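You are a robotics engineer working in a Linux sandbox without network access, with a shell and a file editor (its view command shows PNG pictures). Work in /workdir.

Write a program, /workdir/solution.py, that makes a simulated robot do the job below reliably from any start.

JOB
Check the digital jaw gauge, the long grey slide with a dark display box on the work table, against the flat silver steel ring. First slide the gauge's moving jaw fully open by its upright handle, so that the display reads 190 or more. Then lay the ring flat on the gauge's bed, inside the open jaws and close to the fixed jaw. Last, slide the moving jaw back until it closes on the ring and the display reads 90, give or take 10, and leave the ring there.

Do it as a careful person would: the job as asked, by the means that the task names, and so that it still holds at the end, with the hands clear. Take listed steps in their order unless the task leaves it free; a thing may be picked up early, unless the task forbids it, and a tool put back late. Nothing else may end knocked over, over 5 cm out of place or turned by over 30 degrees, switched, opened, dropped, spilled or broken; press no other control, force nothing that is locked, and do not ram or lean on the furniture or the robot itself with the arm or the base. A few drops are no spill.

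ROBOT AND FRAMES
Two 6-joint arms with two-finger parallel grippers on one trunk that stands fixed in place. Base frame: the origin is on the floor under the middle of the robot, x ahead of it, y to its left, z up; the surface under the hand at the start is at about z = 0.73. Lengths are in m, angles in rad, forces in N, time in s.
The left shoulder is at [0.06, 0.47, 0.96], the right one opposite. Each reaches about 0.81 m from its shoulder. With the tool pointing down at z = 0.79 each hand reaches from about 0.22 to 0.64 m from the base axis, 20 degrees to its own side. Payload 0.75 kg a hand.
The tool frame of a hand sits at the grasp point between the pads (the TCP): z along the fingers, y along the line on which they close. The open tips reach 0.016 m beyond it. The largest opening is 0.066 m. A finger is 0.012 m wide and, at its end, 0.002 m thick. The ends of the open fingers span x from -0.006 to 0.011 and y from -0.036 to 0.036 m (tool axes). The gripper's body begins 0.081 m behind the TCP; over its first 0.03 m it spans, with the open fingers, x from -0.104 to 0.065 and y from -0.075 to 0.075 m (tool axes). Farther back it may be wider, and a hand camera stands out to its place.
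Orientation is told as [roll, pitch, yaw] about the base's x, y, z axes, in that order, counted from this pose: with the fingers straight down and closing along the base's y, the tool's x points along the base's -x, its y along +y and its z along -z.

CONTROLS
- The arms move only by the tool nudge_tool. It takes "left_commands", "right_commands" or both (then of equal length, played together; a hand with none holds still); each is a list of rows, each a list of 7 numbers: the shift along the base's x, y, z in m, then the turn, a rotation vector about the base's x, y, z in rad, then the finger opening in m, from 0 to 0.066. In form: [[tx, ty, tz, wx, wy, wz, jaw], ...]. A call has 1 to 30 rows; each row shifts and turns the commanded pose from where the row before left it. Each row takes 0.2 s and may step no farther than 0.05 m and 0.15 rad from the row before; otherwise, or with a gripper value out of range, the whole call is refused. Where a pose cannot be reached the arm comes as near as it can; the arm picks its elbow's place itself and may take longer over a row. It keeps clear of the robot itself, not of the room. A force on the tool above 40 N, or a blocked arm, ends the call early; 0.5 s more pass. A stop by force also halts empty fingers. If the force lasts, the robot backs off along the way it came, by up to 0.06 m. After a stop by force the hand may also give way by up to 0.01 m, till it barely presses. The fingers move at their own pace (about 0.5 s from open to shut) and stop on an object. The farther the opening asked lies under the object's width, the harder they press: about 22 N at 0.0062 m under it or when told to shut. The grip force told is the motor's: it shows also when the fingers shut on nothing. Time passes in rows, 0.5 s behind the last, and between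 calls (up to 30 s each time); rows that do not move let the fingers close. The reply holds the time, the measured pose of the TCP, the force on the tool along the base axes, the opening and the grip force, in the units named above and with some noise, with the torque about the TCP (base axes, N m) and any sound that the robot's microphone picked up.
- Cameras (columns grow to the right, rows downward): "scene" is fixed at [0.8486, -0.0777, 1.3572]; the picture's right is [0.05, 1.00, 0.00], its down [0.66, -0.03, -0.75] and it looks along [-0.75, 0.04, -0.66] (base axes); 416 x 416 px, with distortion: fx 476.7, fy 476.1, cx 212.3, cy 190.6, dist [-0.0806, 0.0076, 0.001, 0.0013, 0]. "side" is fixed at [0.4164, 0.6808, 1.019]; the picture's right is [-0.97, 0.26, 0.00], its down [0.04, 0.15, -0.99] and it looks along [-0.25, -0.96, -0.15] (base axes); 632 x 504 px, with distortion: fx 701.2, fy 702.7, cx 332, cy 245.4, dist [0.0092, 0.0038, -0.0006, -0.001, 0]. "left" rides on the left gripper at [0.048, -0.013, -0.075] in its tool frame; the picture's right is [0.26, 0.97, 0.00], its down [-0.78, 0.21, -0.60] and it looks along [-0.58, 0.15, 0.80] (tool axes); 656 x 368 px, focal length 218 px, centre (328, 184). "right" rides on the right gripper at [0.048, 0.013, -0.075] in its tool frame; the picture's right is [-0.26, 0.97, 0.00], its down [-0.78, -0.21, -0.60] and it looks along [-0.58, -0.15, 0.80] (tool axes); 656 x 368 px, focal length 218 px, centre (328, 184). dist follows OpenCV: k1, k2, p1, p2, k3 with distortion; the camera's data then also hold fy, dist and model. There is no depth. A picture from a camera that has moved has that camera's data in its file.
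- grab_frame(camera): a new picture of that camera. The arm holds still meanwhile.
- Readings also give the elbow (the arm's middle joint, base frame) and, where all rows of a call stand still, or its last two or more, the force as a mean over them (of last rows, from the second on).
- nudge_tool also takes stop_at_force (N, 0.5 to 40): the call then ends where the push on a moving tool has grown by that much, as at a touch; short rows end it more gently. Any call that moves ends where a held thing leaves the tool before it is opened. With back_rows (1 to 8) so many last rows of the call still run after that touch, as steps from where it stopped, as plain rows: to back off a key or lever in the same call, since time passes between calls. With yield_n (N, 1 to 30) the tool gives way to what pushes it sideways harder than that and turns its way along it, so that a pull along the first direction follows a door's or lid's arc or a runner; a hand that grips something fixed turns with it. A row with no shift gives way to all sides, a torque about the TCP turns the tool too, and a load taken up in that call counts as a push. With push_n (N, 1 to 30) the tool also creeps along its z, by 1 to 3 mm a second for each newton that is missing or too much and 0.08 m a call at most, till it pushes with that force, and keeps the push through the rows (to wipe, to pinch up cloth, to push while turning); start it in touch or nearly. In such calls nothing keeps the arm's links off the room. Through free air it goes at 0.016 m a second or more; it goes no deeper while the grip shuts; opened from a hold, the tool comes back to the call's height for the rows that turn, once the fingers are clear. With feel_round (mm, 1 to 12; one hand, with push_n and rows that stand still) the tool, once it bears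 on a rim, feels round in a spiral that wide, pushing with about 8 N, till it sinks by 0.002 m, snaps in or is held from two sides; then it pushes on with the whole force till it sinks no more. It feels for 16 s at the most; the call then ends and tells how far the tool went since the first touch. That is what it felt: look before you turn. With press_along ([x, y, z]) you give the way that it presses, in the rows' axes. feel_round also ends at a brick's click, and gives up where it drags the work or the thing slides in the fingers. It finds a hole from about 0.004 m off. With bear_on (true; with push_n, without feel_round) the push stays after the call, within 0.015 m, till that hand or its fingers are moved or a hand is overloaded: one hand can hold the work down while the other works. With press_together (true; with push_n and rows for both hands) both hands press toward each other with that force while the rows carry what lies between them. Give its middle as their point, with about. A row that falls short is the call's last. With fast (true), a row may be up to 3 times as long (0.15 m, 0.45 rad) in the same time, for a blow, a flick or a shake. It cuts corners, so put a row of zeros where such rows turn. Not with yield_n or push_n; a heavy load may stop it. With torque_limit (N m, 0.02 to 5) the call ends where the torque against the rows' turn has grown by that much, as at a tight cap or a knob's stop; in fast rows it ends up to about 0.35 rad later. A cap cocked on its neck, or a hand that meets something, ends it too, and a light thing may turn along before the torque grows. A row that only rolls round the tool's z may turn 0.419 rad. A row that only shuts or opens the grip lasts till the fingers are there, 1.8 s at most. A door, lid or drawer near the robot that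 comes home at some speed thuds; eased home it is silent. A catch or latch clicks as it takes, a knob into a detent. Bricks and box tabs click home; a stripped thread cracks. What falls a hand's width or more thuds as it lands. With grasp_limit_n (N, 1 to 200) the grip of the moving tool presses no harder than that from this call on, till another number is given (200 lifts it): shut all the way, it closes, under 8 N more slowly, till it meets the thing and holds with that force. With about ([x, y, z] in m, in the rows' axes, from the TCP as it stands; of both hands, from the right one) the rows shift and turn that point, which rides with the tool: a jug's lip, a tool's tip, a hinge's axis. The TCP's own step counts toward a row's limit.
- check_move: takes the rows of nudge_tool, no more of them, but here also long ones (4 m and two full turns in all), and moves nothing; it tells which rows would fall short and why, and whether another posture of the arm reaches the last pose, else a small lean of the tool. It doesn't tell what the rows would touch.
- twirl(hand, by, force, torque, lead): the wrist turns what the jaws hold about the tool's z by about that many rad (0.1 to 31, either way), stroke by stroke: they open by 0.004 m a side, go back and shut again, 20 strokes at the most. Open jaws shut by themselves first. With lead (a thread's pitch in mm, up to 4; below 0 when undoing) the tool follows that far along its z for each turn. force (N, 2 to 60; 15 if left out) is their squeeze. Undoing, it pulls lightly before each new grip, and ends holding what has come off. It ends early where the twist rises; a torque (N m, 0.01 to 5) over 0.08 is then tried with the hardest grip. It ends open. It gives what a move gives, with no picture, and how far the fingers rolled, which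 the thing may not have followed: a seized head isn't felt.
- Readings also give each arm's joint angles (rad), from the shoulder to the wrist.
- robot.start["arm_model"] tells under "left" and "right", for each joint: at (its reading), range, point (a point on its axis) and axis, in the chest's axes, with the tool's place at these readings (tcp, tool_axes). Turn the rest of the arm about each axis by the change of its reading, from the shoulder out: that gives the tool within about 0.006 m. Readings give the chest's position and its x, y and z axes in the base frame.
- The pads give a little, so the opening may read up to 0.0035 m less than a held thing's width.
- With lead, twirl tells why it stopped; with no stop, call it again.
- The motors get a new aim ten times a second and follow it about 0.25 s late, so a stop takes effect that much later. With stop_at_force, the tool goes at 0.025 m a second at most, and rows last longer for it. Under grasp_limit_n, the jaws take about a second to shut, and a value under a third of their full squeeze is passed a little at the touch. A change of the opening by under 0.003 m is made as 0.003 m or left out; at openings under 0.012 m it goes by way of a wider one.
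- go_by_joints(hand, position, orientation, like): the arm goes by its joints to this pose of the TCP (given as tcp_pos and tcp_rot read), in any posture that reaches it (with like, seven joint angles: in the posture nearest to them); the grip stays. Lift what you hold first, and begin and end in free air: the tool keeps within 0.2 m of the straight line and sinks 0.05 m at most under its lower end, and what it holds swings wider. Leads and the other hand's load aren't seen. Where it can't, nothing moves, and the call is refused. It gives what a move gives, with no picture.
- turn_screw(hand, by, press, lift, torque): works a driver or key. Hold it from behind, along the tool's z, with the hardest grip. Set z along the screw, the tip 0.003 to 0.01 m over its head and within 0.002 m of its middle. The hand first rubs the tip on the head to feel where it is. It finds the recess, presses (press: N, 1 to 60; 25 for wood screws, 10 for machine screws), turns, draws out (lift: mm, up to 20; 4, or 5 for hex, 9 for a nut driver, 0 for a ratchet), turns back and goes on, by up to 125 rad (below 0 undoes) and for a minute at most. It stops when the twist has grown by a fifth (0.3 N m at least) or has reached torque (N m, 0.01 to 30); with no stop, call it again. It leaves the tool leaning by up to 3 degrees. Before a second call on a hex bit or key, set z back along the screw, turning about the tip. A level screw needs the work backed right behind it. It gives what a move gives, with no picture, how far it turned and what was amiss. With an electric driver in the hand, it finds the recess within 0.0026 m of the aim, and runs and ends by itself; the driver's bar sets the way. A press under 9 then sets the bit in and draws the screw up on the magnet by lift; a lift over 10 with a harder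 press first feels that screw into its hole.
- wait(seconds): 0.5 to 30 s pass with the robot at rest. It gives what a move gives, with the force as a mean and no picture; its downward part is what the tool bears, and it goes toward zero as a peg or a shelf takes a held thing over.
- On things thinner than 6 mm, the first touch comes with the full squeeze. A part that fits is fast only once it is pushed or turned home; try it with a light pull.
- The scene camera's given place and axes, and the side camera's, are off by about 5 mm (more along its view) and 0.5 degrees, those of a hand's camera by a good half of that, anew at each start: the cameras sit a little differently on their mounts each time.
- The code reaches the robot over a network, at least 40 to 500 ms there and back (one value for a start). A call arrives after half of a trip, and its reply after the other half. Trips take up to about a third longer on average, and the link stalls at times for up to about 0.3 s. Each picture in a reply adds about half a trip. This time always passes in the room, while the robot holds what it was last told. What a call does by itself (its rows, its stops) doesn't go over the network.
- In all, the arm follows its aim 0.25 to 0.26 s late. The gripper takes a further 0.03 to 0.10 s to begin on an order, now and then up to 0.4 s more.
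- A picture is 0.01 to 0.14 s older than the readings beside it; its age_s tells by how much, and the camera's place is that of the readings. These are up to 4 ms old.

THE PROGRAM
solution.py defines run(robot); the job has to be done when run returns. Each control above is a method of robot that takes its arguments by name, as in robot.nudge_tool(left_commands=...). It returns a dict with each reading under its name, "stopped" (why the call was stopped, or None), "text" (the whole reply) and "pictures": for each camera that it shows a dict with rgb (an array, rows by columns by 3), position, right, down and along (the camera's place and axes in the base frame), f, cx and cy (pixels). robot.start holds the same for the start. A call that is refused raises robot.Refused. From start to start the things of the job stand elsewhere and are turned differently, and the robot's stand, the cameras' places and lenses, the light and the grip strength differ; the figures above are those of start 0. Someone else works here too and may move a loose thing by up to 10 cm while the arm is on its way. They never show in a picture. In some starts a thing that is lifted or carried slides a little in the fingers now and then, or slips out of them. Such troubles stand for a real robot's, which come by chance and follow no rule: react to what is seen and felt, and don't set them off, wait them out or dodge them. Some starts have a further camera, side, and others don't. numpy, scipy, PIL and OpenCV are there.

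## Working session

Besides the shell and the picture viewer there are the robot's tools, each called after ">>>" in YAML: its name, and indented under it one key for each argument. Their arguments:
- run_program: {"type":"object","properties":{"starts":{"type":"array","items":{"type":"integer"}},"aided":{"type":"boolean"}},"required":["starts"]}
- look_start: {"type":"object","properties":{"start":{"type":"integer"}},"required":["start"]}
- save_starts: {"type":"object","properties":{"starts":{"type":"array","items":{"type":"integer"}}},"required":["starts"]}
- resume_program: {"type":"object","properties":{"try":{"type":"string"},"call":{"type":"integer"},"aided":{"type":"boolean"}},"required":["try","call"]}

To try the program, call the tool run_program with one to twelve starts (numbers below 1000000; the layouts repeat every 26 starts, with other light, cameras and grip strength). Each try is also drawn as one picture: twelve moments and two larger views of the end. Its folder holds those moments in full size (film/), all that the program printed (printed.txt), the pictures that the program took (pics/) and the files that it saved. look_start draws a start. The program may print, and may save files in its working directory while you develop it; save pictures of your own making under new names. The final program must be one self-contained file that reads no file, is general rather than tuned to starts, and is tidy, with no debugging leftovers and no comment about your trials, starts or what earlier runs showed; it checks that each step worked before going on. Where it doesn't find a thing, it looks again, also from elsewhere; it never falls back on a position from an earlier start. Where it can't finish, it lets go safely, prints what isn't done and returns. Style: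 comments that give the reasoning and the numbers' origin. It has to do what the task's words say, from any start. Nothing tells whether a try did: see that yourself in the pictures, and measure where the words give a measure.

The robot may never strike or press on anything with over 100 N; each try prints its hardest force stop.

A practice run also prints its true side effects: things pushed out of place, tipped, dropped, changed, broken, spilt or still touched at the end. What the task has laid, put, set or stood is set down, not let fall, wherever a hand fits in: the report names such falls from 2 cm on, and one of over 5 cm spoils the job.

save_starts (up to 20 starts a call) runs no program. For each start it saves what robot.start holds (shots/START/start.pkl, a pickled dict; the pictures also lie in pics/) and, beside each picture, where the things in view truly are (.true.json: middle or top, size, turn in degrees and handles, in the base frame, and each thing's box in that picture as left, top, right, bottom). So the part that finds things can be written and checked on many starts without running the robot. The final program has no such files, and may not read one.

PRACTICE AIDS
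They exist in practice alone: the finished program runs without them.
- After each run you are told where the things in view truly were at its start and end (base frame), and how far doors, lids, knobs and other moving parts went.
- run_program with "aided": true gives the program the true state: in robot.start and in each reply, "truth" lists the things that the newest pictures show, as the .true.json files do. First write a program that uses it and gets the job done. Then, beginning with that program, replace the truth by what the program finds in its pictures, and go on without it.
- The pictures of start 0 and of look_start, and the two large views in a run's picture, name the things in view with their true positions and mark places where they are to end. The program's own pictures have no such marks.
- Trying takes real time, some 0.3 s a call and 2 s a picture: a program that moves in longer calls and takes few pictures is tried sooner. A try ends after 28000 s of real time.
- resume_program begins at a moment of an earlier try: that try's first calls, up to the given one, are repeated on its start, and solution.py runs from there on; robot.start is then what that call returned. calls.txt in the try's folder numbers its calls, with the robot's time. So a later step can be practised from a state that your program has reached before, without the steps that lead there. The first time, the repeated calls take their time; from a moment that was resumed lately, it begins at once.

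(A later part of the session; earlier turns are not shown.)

```bash
cd /workdir && sed -n 900,1333p solution.py
```

```text
    for side in (1, -1):
        grips = [ring_grip(at, axes, side) for at in stops + [goal]]
        raised = [grip.shifted((goal.p[2] + CARRY_HEIGHT - at.p[2]) * UP) for grip, at in zip(grips, stops + [goal])]
        near = [sum(crowding(backed(grip, by), RING_OPENING, gauge, gap, True) for by in (0, 0.03)) for grip in grips]
        # From the top of the display box the ring needs next to no raising.
        load = None if ring.p[2] > goal.p[2] + 0.04 else [0, -side * (RING_OUTER + RING_INNER) / 2, 0]
        for arm in arms:
            gripping = [cost + arm.strain(grip) + 0.2 * arm.strain(aloft(grip)) for cost, grip in zip(near, grips)]
            placing = gripping[-1] + 0.3 * arm.strain(raised[-1])
            rolls = [arm.solve(grip)[0][:, 5] for grip in grips]
            for k, stop in enumerate(stops):
                costs = np.max(gripping[:k + 1], 0) + leaning
                a = costs.argmin()
                slides[k].append(Move(costs[a], arm, side, axes[a], axes[a], stop, False))

                lifting = gripping[k] + leaning + np.maximum(arm.strain(grips[k], load), arm.strain(raised[k], load))
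                costs = lifting[picks] + placing[places] + 0.5 * (rolls[k][picks] - rolls[-1][places]) ** 2
                a = costs.argmin()
                carries[k].append(Move(costs[a], arm, side, axes[picks[a]], axes[places[a]], goal, True))
    return [[min(moves, key=lambda move: move.cost) for moves in kind] for kind in (slides, carries)]


def next_move(arms, gauge, gap, ring, goal, toll):
    """The best next move of the ring on its way to goal.

    Where it lies too far out to be lifted, it is first slid over the table towards a haven.
    That is worth while only where it eases the carry by more than its own cost and a toll.
    """
    options = []
    if lies_on_bed(ring, gauge):
        slides, _ = plan_ring(arms, gauge, gap, ring, goal, gauge.into(goal.p))
        options.append((0, slides[-1]))
    elif ring.p[2] > TABLE + RING_HEIGHT + 0.005:  # it has fallen onto something
        _, carries = plan_ring(arms, gauge, gap, ring, goal, gauge.into(ring.p))
        options.append((0, carries[0]))
    else:
        for haven in HAVENS:
            slides, carries = plan_ring(arms, gauge, gap, ring, goal, haven)
            options.append((carries[0].cost, carries[0]))
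            # Where no carry is any good yet, the longest slide is the best.
            options += [(toll + 0.7 * slide.cost + 0.3 * k + min(carry.cost, UNWORKABLE - 5 - k), slide)
                        for k, (slide, carry) in enumerate(zip(slides, carries)) if k]
    options = [(cost, move) for cost, move in options if move.cost < UNWORKABLE]
    if not options:
        raise Setback("there is no room to grip the ring")
    return min(options, key=lambda option: option[0])[1]


# ---------------------------------------------------------------------------------- the job

FAST, STEADY, SLOW = 0.03, 0.015, 0.006  # m a row: in free air, with the ring, close to things
CLOSED_GAP = 2 * RING_OUTER
# The middle of the laid ring's top in the gauge's frame: 10 mm from the fixed jaw, 13 from the display box.
LAID = np.array([RING_OUTER + 0.01, -0.002, RING_HEIGHT])


class Job:
    def __init__(self, robot):
        self.robot = robot
        self.arms = []
        self.arms += [Arm(robot, name, self.arms) for name in ("left", "right")]
        self.gauge = self.gap = self.ring = None
        self.gap_doubt = 0.003  # how far the gap may be off
        self.arm_error = 0.02  # how far a hand may be off that has seen the gauge from elsewhere
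        self.held = None  # the ring in the tool frame of the hand that carries it
        self.opened = self.laid = self.fallen = False
        self.ring_slides = 0

    # -------------------------------------------------------------------------- looking

    def register(self, view, pivot, shift, twist):
        """Corrects a view's pose by the gauge in it and measures the gap; tells if that worked."""
        outline = gauge_outline(self.gauge, self.gap, view.pose.p)
        if self.ring:
            outline = outline[~hidden(outline[:, :3], view.pose.p, [ring_solid(self.ring)])]
        found = fit(view, outline, pivot, np.r_[3 * [shift], 3 * [twist], self.gap_doubt], self.gauge.R[:, 0])
        if quality(found.hits, 80) < 0.42:
            return False
        view.pose = found.motion.inverse().times(view.pose)
        if self.gap is not None:
            self.gap += found.slide
        return True

    def see_gauge(self, arm):
        """A view from the hand; where it shows enough of the gauge, that corrects the arm's pose."""
        view, doubt = arm.look(), arm.doubt()
        if self.register(view, arm.pose.p, 0.009 * doubt, 0.05 * doubt):
            arm.correct(view.pose)
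            view.pose = arm.pose.times(arm.mount)
        return view

    def align_on_gauge(self, arm):
        self.see_gauge(arm)
        if arm.doubt() > 0.6:
            raise Setback(f"the {arm.name} camera does not show the gauge")

    def ring_near(self, view, expected, least):
        """The ring in a view, looked for first closely and then more widely round the expected pose."""
        for shift, tilt in ((0.004, 0.04), (0.012, 0.15)):
            worth, ring = fit_ring(view, expected, self.gauge, self.gap, shift, tilt)
            if worth > least:
                return ring
        return None

    def align_on_ring(self, arm, view=None):
        """Close over the ring the camera shows little of the gauge, so the ring tells where the hand is."""
        view = view or arm.look()
        ring = self.ring_near(view, self.ring, 0.5)
        if ring is None or ring.apart(self.ring)[0] > self.arm_error:
            # Someone may have moved it. If it is off again after a new survey, that is the arm.
            self.arm_error += 0.015
            raise Setback("the ring is not where it was")
        arm.correct(self.ring.times(ring.inverse()).times(view.pose))

    def check_hold(self, arm):
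        """Checks that the ring is in the fingers, and sees how it sits there: it may slide."""
        self.fallen = abs(arm.width - (RING_OUTER - RING_INNER)) > 0.006
        if self.fallen:
            arm.load = self.held = None
            raise Setback("the ring is not in the fingers")
        self.ring = arm.pose.times(self.held)
        view = self.see_gauge(arm) if self.ring.p[2] > self.gauge.p[2] + 0.012 else arm.look()
        # The fingers hide much of it. If too much, their opening has to do.
        expected = arm.pose.times(self.held)
        self.ring = self.ring_near(view, expected, 0.33) or expected
        self.held = arm.pose.inverse().times(self.ring)

    def scene_view(self):
        """A view from the fixed camera. A hand within 0.18 m of its axis swings in over the slab meanwhile."""
        camera = camera_pose(self.robot.start["pictures"]["scene"])
        in_the_way = [arm for arm in self.arms if np.linalg.norm(camera.into(backed(arm.pose, 0.12).p)[:2]) < 0.18]
        for arm in in_the_way:
            arm.go(parking(arm, 1.4), FAST, 0.02)
        picture = self.robot.grab_frame(camera="scene")["pictures"]["scene"]
        for arm in in_the_way:
            self.withdraw(arm)
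        return View(picture, camera)

    def overviews(self):
        """Views of the whole place, each with its doubt: the fixed camera's, then the hands' from above."""
        yield self.scene_view(), 0.5
        # The fingers leave a strip of the table in view, 0.2 m deep: the gauge's, then the one before it.
        for x, lean in ((0.44, 0.0), (0.33, -0.25)):
            for arm in self.arms:
                over = Pose(np.array([x, 0.15 * np.sign(arm.points[0, 1]), 1.0]), hand_axes(0.0, lean))
                arm.go(arm.within_reach(over), FAST, 0.02)
                view, doubt = arm.look(), 2 * arm.doubt()
                self.withdraw(arm)
                yield view, doubt

    def survey(self):
        """Finds the gap and the ring afresh, and at first the gauge; it is fixed to the table."""
        self.gap, self.gap_doubt, self.ring = None, 0.003, None
        for view, doubt in self.overviews():
            if self.gauge is None:
                worth, gauge = find_gauge(view)
                if worth < 0.45:
                    continue
                self.gauge = gauge
            if not self.register(view, self.gauge.p, 0.009 * doubt, 0.02 * doubt):
                continue
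            if self.gap is None:
                worth, gap = find_gap(view, self.gauge)
                if worth < 0.35:
                    continue
                self.gap = gap
                self.register(view, self.gauge.p, 0.002, 0.005)
            worth, ring = find_ring(view, self.gauge, self.gap)
            if worth > 0.45:  # steel on steel in bright light shows only half its outline
                self.ring = settled(ring, self.gauge, view.pose.p)
                return
        raise Setback("the gauge or the ring is not to be seen")

    # -------------------------------------------------------------------------- moving

    def approach(self, arm, target, look, distances, about=TCP):
        """Closes in on target(0) by stages, and leaves each only when a picture shows the hand in line."""
        for distance in distances:
            for _ in range(4):
                arm.go(target(distance), SLOW if distance < 0.035 else STEADY, 0.0015 + 0.02 * distance, about)
                look(arm)
                miss = np.linalg.norm(arm.pose.out(about) - target(distance).out(about))
                if miss < 0.003 + 0.03 * distance:
                    break
            else:
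                raise Setback(f"the {arm.name} hand does not come into line")

    def withdraw(self, arm):
        """Lets go, draws the hand back the way it came, and parks it in front of its shoulder."""
        if arm.load is not None:
            self.set_down(arm)
        if arm.opening < arm.width - 0.003:
            arm.set_opening(min(arm.width + 0.025, FULLY_OPEN))
        self.held = None
        if arm.pose.p[2] < SAFE_HEIGHT - 0.02:
            # From between the jaws it came straight down; leaning fingers would scrape the display box.
            _, v, z = self.gauge.into(arm.pose.p) if self.gauge else np.ones(3)
            between_jaws = abs(v) < BED[3] and z < FIXED_JAW[5]
            clear = arm.pose.shifted(0.06 * UP) if between_jaws else backed(arm.pose, 0.045)
            arm.go(arm.within_reach(clear), SLOW, touching=True)
            arm.go(arm.within_reach(aloft(arm.pose)), FAST, 0.02)
        arm.opening = FULLY_OPEN
        if arm.pose.apart(parking(arm))[0] > 0.03:
            arm.go(parking(arm), FAST, 0.02)
        if arm.aim_is_guess:
            arm.fix_aim()

    def slide(self, goal):
        """Slides the jaw by its handle until it stops at goal, or as far as one grip reaches."""
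        arm, axes, end = plan_stroke(self.arms, self.gauge, self.gap, goal)

        def grip(by):
            return backed(knob_grip(self.gauge, self.gap, axes), by)

        arm.go(arm.within_reach(aloft(grip(0))), FAST)
        self.align_on_gauge(arm)
        self.approach(arm, grip, self.align_on_gauge, (0.045, 0.0))
        arm.set_opening(0.0)
        if abs(arm.width - 2 * KNOB_RADIUS) > 0.006:
            raise Setback("the fingers have missed the handle")
        self.see_gauge(arm)

        sign, trail = np.sign(end - self.gap), 0.002
        for _ in range(10):
            before, start, force = self.gap, arm.pose, arm.force
            left = sign * (end - before)
            # Each leg starts where the hand is, so that no sideways strain builds up. It asks for
            # as much more as the soft arm trailed in the one before. The last legs are short,
            # and ask for 3 mm more, some 5 N, to meet the stop.
            last = left < 0.02
            ask = max(trail + max(left, 0) + 0.003, 0.006) if last else trail + min(left - 0.012, 0.05)
            arm.go(start.shifted(sign * ask * self.gauge.R[:, 0]), SLOW if last else 0.01, touching=True)
            self.gap = np.clip(before + (arm.pose.p - start.p) @ self.gauge.R[:, 0], *sorted((before, goal)))
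            self.see_gauge(arm)
            moved = sign * (self.gap - before)
            trail = np.clip(ask - moved, -0.005, 0.01)
            there = sign * (end - self.gap) < (0.0025 if end == goal else 0.01)
            # At the ring's size the jaw may still be pushing it along. It has closed on it
            # when it stalls, or when the push has grown by more than the joints' friction varies.
            loose = end == CLOSED_GAP and self.gap > end - 0.0005 and moved > 0.002 and arm.force < force + 5
            if last and there and not loose:
                break
        else:
            raise Setback("the jaw does not come to its stop")
        # The fingers open while the arm still leans that way, lest it draw the jaw back.
        arm.opening = arm.width + 0.025
        arm.send(np.zeros((2, 6)))

    def holding(self, arm, point, axes):
        """The hand's pose with the ring at this point: like axes, but tipped by up to 0.12 to level the ring.

        At the edge of reach the fingers lean outwards by up to 0.16, to keep the elbow bent by 0.45.
        """
        tilt = turn_vector(tipped(axes @ self.held.R[:, 2]))
        axes = turn(-unit(tilt) * min(np.linalg.norm(tilt), 0.12)) @ axes
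        axes = turn(np.linspace(0, 0.16, 17)[:, None] * unit(np.cross(point - arm.points[0], UP))) @ axes
        angles, reached = arm.solve(Pose(point - axes @ self.held.p, axes))
        axes = axes[np.argmax(reached * np.minimum(angles[:, 2], 0.45))]
        return Pose(point - axes @ self.held.p, axes)

    def reach_ring(self, arm, target, over_gauge):
        """Brings the open fingers to 6 mm before the pose target(0)."""
        if arm.angles_when_seen is None:
            # The ring alone does not tell how the hand is turned: look at the gauge first.
            arm.go(arm.within_reach(aloft(over_gauge)), FAST)
            self.align_on_gauge(arm)
        arm.opening = RING_OPENING
        arm.go(arm.within_reach(aloft(target(0))), FAST)
        self.align_on_ring(arm, self.see_gauge(arm))
        self.approach(arm, target, self.align_on_ring, (0.09, 0.04, 0.006))

    def draw_out(self, goal):
        """Under the slab there is no room for a grip, so the shut fingers hook the ring by its bore.

        They lean in from the open side, from where the camera sees under the slab.
        """
        arm, axes = self.arms[int(self.ring.p[1] < 0)], hand_axes(np.pi, 0.45)

        def over_bore(by):  # the tips at the height of the ring's top, 11 mm inside the bore's wall
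            return backed(Pose(self.ring.p + [RING_INNER - 0.011, 0, 0] - axes @ FINGER_OUTLINE[1], axes), by)

        self.reach_ring(arm, over_bore, Pose(goal.p, HAND_DOWN))
        arm.set_opening(0.0)
        hooked = over_bore(0).shifted(-0.012 * UP)
        arm.go(hooked, SLOW / 2, touching=True)
        # The hand straightens as it goes, to keep its body off the display box.
        arm.go(Pose(hooked.p + [0.05, 0, 0], hand_axes(np.pi, 0.25)), SLOW, touching=True)

    def grip_ring(self, move, goal):
        arm = move.arm

        def grip(by):
            return backed(ring_grip(self.ring, move.pick, move.side), by)

        self.reach_ring(arm, grip, ring_grip(goal, move.place, move.side))
        arm.go(grip(-0.001), SLOW, touching=True)
        arm.set_opening(0.0)
        self.held = arm.pose.inverse().times(self.ring)
        self.check_hold(arm)

    def drag(self, arm, point, axes, within):
        """Slides the ring towards point over what it lies on, with a look every 0.05 m."""
        height = self.ring.p[2]
        for _ in range(3 + int(np.linalg.norm(point - self.ring.p) / 0.045)):
            way = (point - self.ring.p)[:2]
            if np.linalg.norm(way) < within:
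                return
            # The ring's friction holds the soft arm back by some 3 mm.
            to = self.ring.p[:2] + unit(way) * min(np.linalg.norm(way) + 0.003, 0.05)
            arm.go(self.holding(arm, np.r_[to, height], axes), SLOW, about=self.held.p, touching=True)
            self.check_hold(arm)

    def headroom(self):
        """How far the ring may sink before it comes within 8 mm of a part of the gauge, or down on the bed."""
        u, v, z = self.gauge.into(self.ring.p)
        floor = 0.0
        for (u0, u1, v0, v1, _, top), at in ((FIXED_JAW, u), (DISPLAY_BOX, u), (MOVING_JAW, u - self.gap)):
            if np.hypot(max(u0 - at, at - u1, 0), max(v0 - v, v - v1, 0)) < RING_OUTER + 0.002:
                floor = max(floor, top + 0.008)
        return z - RING_HEIGHT - floor

    def carry(self, move):
        """Lifts the ring over the display box and sets it down on the bed, with a look after each leg."""
        arm, goal, along = move.arm, move.to.p, self.gauge.R[:, 0]
        for _ in range(16):
            arm.load = self.held.p
            *aside, height = self.ring.p - goal
            if np.linalg.norm(aside) < 0.03:
                if height < 0.012:
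                    break
                if self.ring.R[:, 2] @ along > 0.15:  # tipped up by the fixed jaw: the hand is off
                    goal = move.to.p + 0.015 * along
                # The shoulder cannot draw the ring back up, so each correction comes with a step down.
                height -= np.clip(self.headroom(), 0, min(0.03, height - 0.007))
                # It passes the fixed jaw's top with 5 mm more to spare.
                point, axes, step = goal + height * UP + 0.005 * (height > 0.015) * along, move.place, SLOW
            elif height > CARRY_HEIGHT - 0.01:
                # The ring hides much of the gauge, so it is seen from two places. Both lie short
                # of the goal, since farther out the arm can always go.
                short = 0.06 if np.linalg.norm(aside) > 0.1 else 0.012
                inwards = unit((arm.points[0] - goal) * [1, 1, 0])
                point, axes, step = goal + CARRY_HEIGHT * UP + short * inwards, move.place, STEADY
            else:
                # Just off the table at first, and out from under the slab.
                point, axes, step = self.ring.p + 0.012 * UP, move.pick, SLOW
                point[0] = max(point[0], SLAB[1] + RING_OUTER + 0.02)
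                if self.ring.p[2] > TABLE + RING_HEIGHT + 0.005:
                    point[2] = goal[2] + CARRY_HEIGHT
            try:
                arm.go(self.holding(arm, point, axes), step, 0.012, self.held.p)
            except Setback as setback:
                print("The carry was held up:", setback)
                self.check_hold(arm)
                arm.lift_limit -= 0.03  # the ring is still there, so it may have been too much for the shoulder
            else:
                self.check_hold(arm)
        else:
            raise Setback("the ring does not come into place")
        self.set_down(arm)
        self.check_hold(arm)
        self.drag(arm, goal, move.place, 0.007)

    def set_down(self, arm):
        """Lowers the ring until the hand sinks no more. Aiming as for an empty hand passes its weight on."""
        arm.load = None
        for _ in range(15):
            before = arm.pose
            arm.go(before.shifted(-0.005 * UP), SLOW / 2, touching=True)
            if arm.pose.p[2] > before.p[2] - 0.002:
                break

    def lay_ring(self):
        goal = Pose(self.gauge.out(LAID), np.eye(3))
        self.gap_doubt = 0  # the jaw stays put, so it tells as much as the fixed parts
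        if self.ring.p[0] < SLAB[1] + 0.035:  # nearer than that, no grip keeps 15 mm from the slab
            self.draw_out(goal)
            return
        # The toll grows with each slide, lest the ring be pushed to and fro.
        move = next_move(self.arms, self.gauge, self.gap, self.ring, goal, 1 + 3 * self.ring_slides)
        within = 0.007 if lies_on_bed(self.ring, self.gauge) else 0.012
        self.grip_ring(move, goal)
        if move.lifted:
            self.carry(move)
        else:
            self.ring_slides += 1
            self.drag(move.arm, move.to.p, move.pick, within)

    # -------------------------------------------------------------------------- the order of steps

    def next_step(self):
        """Looks how things stand, with the hands clear, and does what is due; tells if all is done."""
        for arm in self.arms:
            self.withdraw(arm)
        self.survey()
        is_open = self.gap > FULL_GAP - 0.005  # the task asks for 190 mm; the gap is seen to 3 mm
        self.opened = self.opened or is_open
        # The jaw will push the ring home, but not sideways: there it has to lie well within the jaws.
        u, v, _ = self.gauge.into(self.ring.p) - LAID
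        in_place = lies_on_bed(self.ring, self.gauge) and abs(u) < 0.016 and abs(v) < 0.014
        self.laid = self.opened and in_place and not self.fallen  # one that fell there is laid anew
        if self.laid and self.gap < CLOSED_GAP + 0.0025:
            return True
        if self.laid:
            self.slide(CLOSED_GAP)
        elif is_open:
            self.lay_ring()
        else:
            self.slide(FULL_GAP)
        return False


def run(robot):
    job, setbacks = Job(robot), 0
    for _ in range(25):  # the job takes 4 to 8 steps; the rest are for setbacks
        try:
            if job.next_step():
                print(f"Done: the jaw is closed on the ring, at a gap of {1000 * job.gap:.0f} mm.")
                return
            setbacks = 0
        except Setback as setback:
            print("Looking again, since", setback)
            setbacks += 1
            if setbacks == 8:  # in a row: more tries will not help
                break
            if setbacks > 1:  # then try it another way
                for arm in job.arms:
                    arm.shunned.append(arm.angles)
    for arm in job.arms:
        try:
            job.withdraw(arm)
        except Setback as setback:
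            print(f"The {arm.name} hand is not parked, since", setback)
    steps = (("opening the jaw", job.opened), ("laying the ring on the bed", job.laid), ("closing the jaw", False))
    print("Not done:", ", ".join(step for step, done in steps if not done))
```

View /workdir/runs/035_start201/film.png

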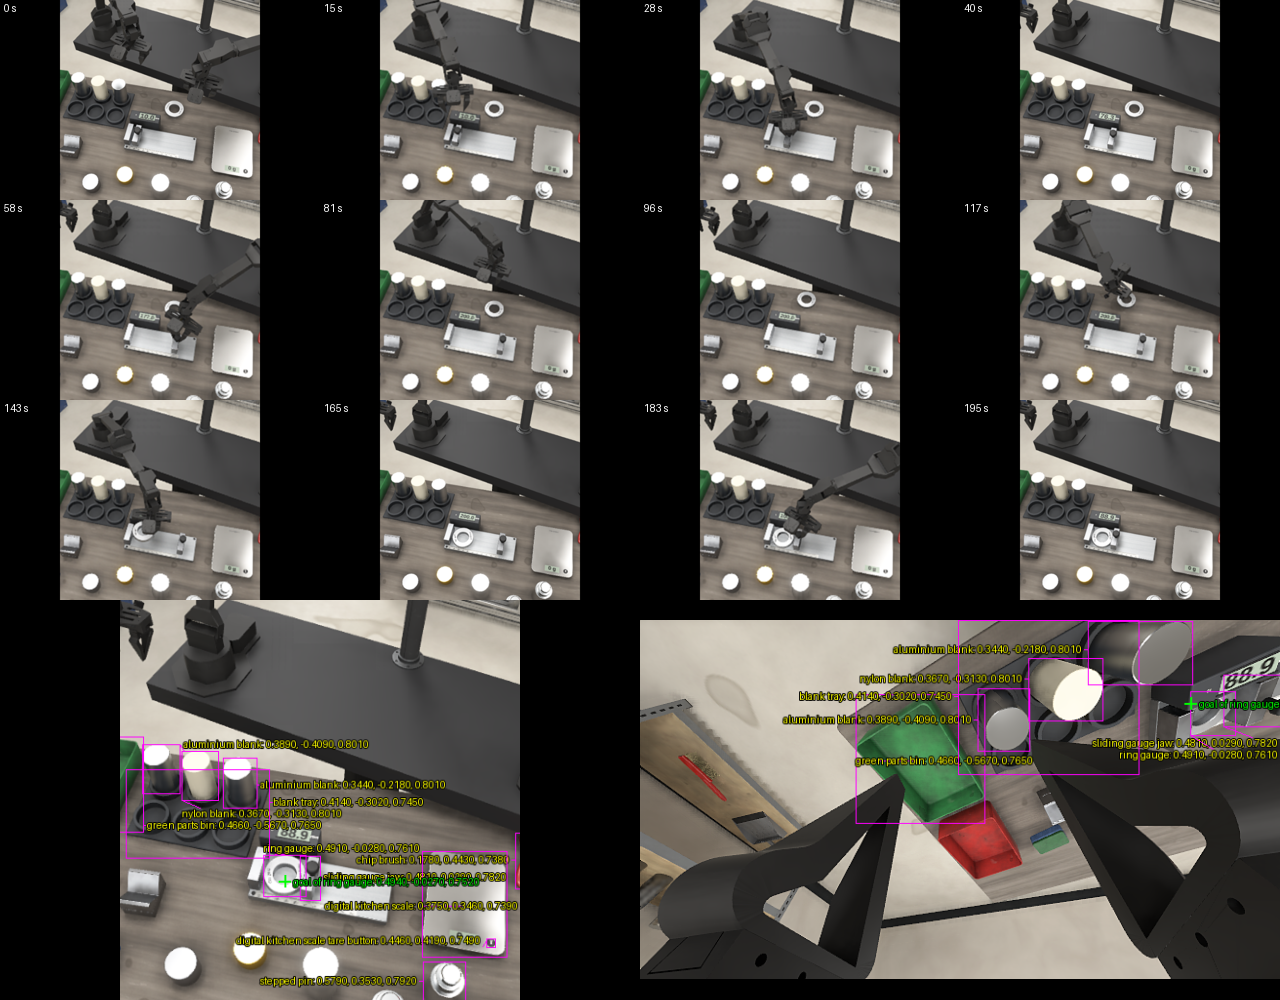

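View /workdir/runs/035_start204/film.png

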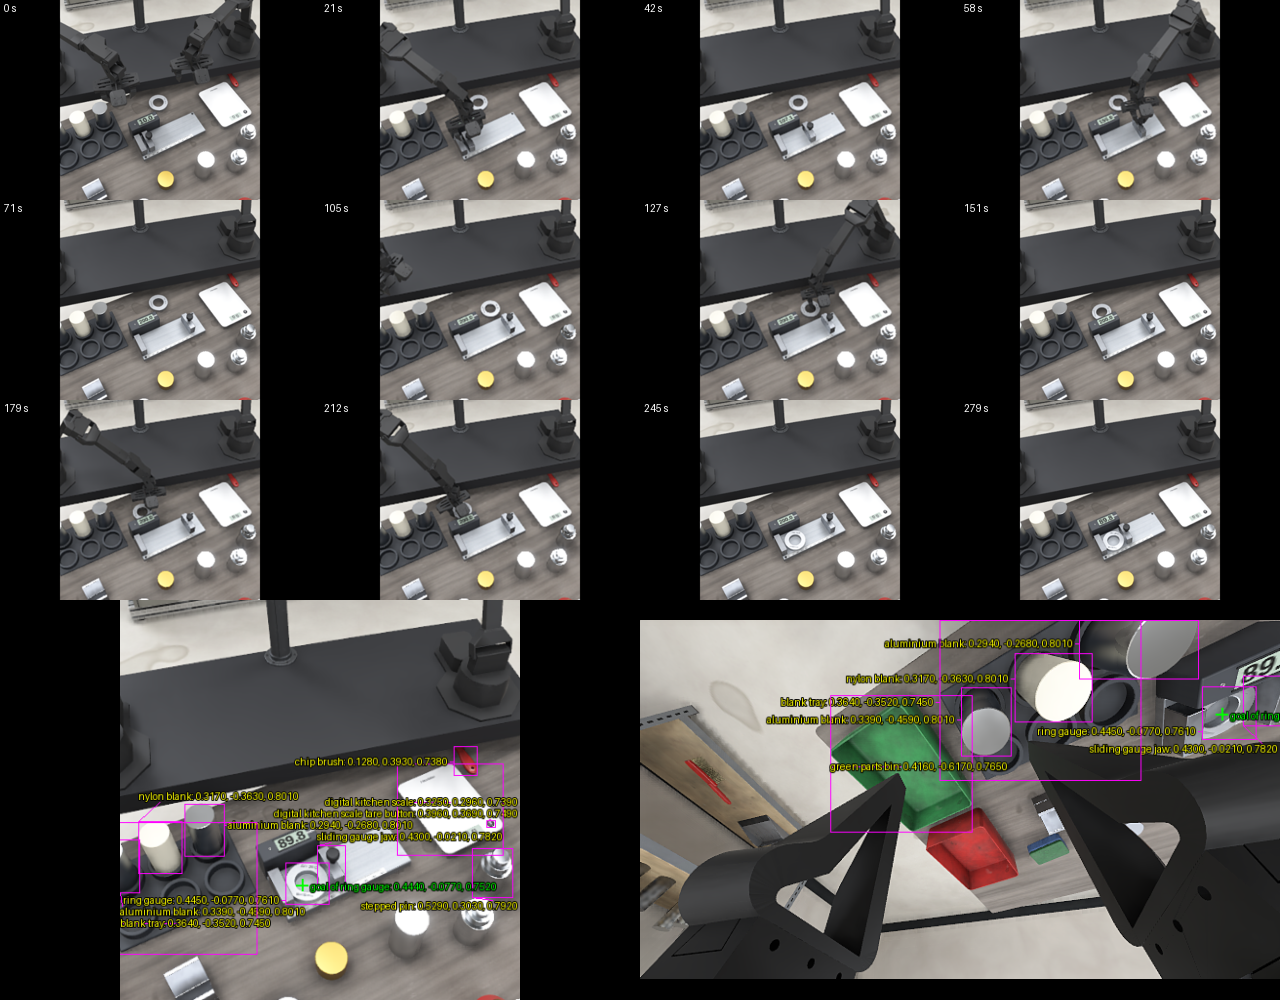

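View /workdir/runs/035_start194/film.png

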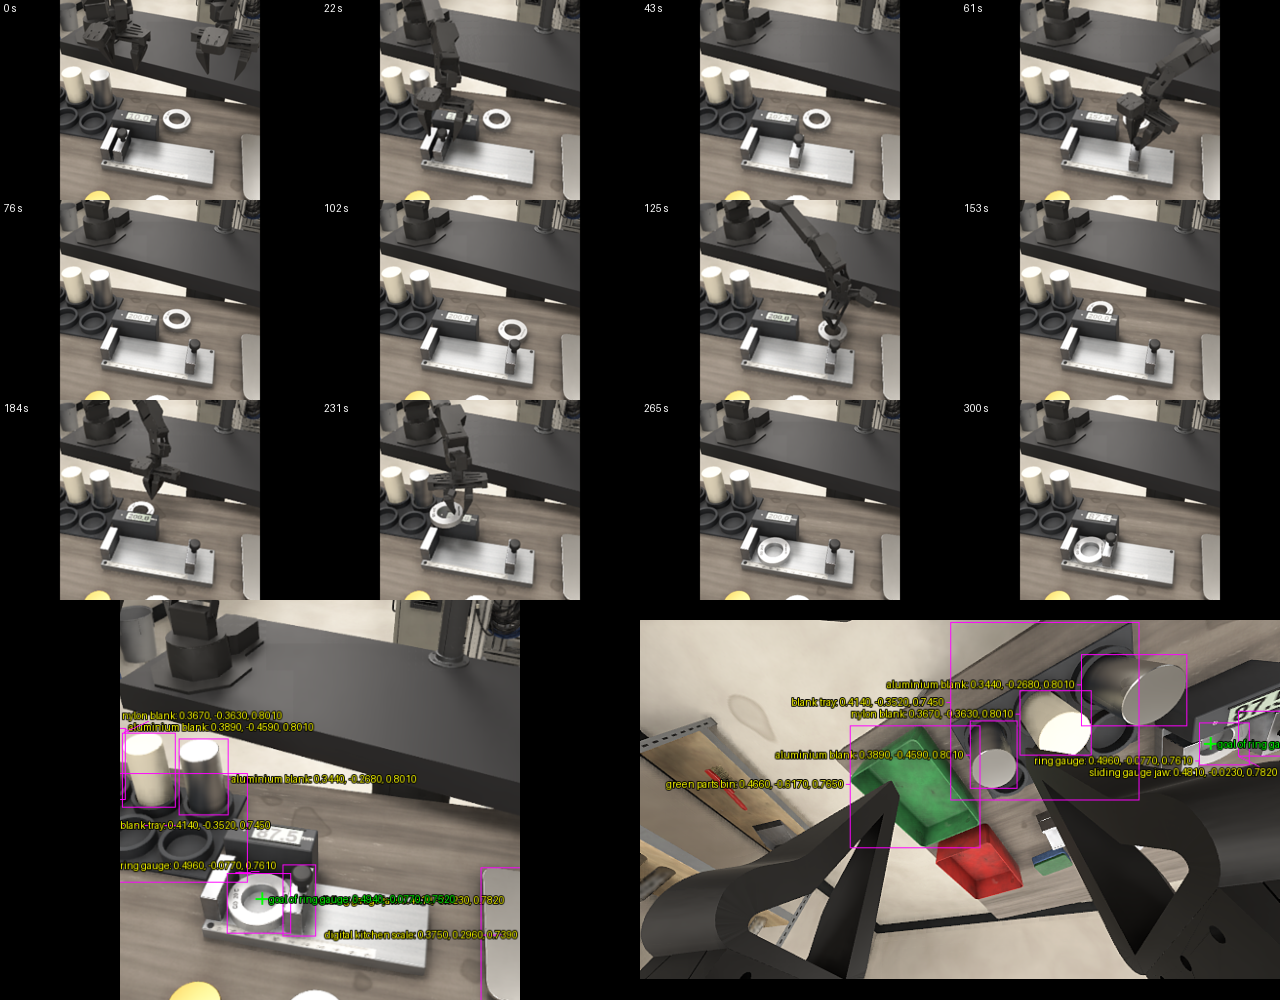

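```bash
cd /workdir && for d in runs/035_start*; do echo "== $d"; cut -c1-200 $d/printed.txt; done
```

```text
== runs/035_start194
Looking again, since the ring is not where it was
The carry was held up: stopped in row 4 (right hand): the held thing left the tool; the commanded pose is now the measured one
Looking again, since the ring is not in the fingers
Done: the jaw is closed on the ring, at a gap of 88 mm.
== runs/035_start195
Done: the jaw is closed on the ring, at a gap of 90 mm.
== runs/035_start196
Looking again, since stopped in row 5 (right hand): the force on the tool passed its limit at 40 N (the readings are from after the stop); the commanded pose is now the measured one
Looking again, since the ring is not where it was
Done: the jaw is closed on the ring, at a gap of 89 mm.
== runs/035_start197
Done: the jaw is closed on the ring, at a gap of 90 mm.
== runs/035_start198
Looking again, since stopped in row 3 (left hand): the force on the tool passed its limit at 40 N (the readings are from after the stop); the commanded pose is now the measured one
Done: the jaw is closed on the ring, at a gap of 90 mm.
== runs/035_start199
Done: the jaw is closed on the ring, at a gap of 90 mm.
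== runs/035_start200
Looking again, since stopped in row 5 (right hand): the force on the tool passed its limit at 40 N (the readings are from after the stop); the commanded pose is now the measured one
Looking again, since the ring is not where it was
Done: the jaw is closed on the ring, at a gap of 87 mm.
== runs/035_start201
Looking again, since the ring is not where it was
The carry was held up: stopped in row 5 (right hand): the force on the tool passed its limit at 40 N (the readings are from after the stop); the commanded pose is now the measured one
Looking again, since the right arm has fallen short
Looking again, since stopped in row 2 (right hand): the force on the tool passed its limit at 40 N (the readings are from after the stop); the commanded pose is now the measured one
Done: the jaw is closed on the ring, at a gap of 89 mm.
== runs/035_start202
Done: the jaw is closed on the ring, at a gap of 90 mm.
== runs/035_start203
Done: the jaw is closed on the ring, at a gap of 90 mm.
== runs/035_start204
Looking again, since the ring is not where it was
Looking again, since the ring is not in the fingers
Looking again, since stopped in row 1 (right hand): the held thing left the tool; the commanded pose is now the measured one
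Done: the jaw is closed on the ring, at a gap of 90 mm.
== runs/035_start205
Done: the jaw is closed on the ring, at a gap of 88 mm.
```

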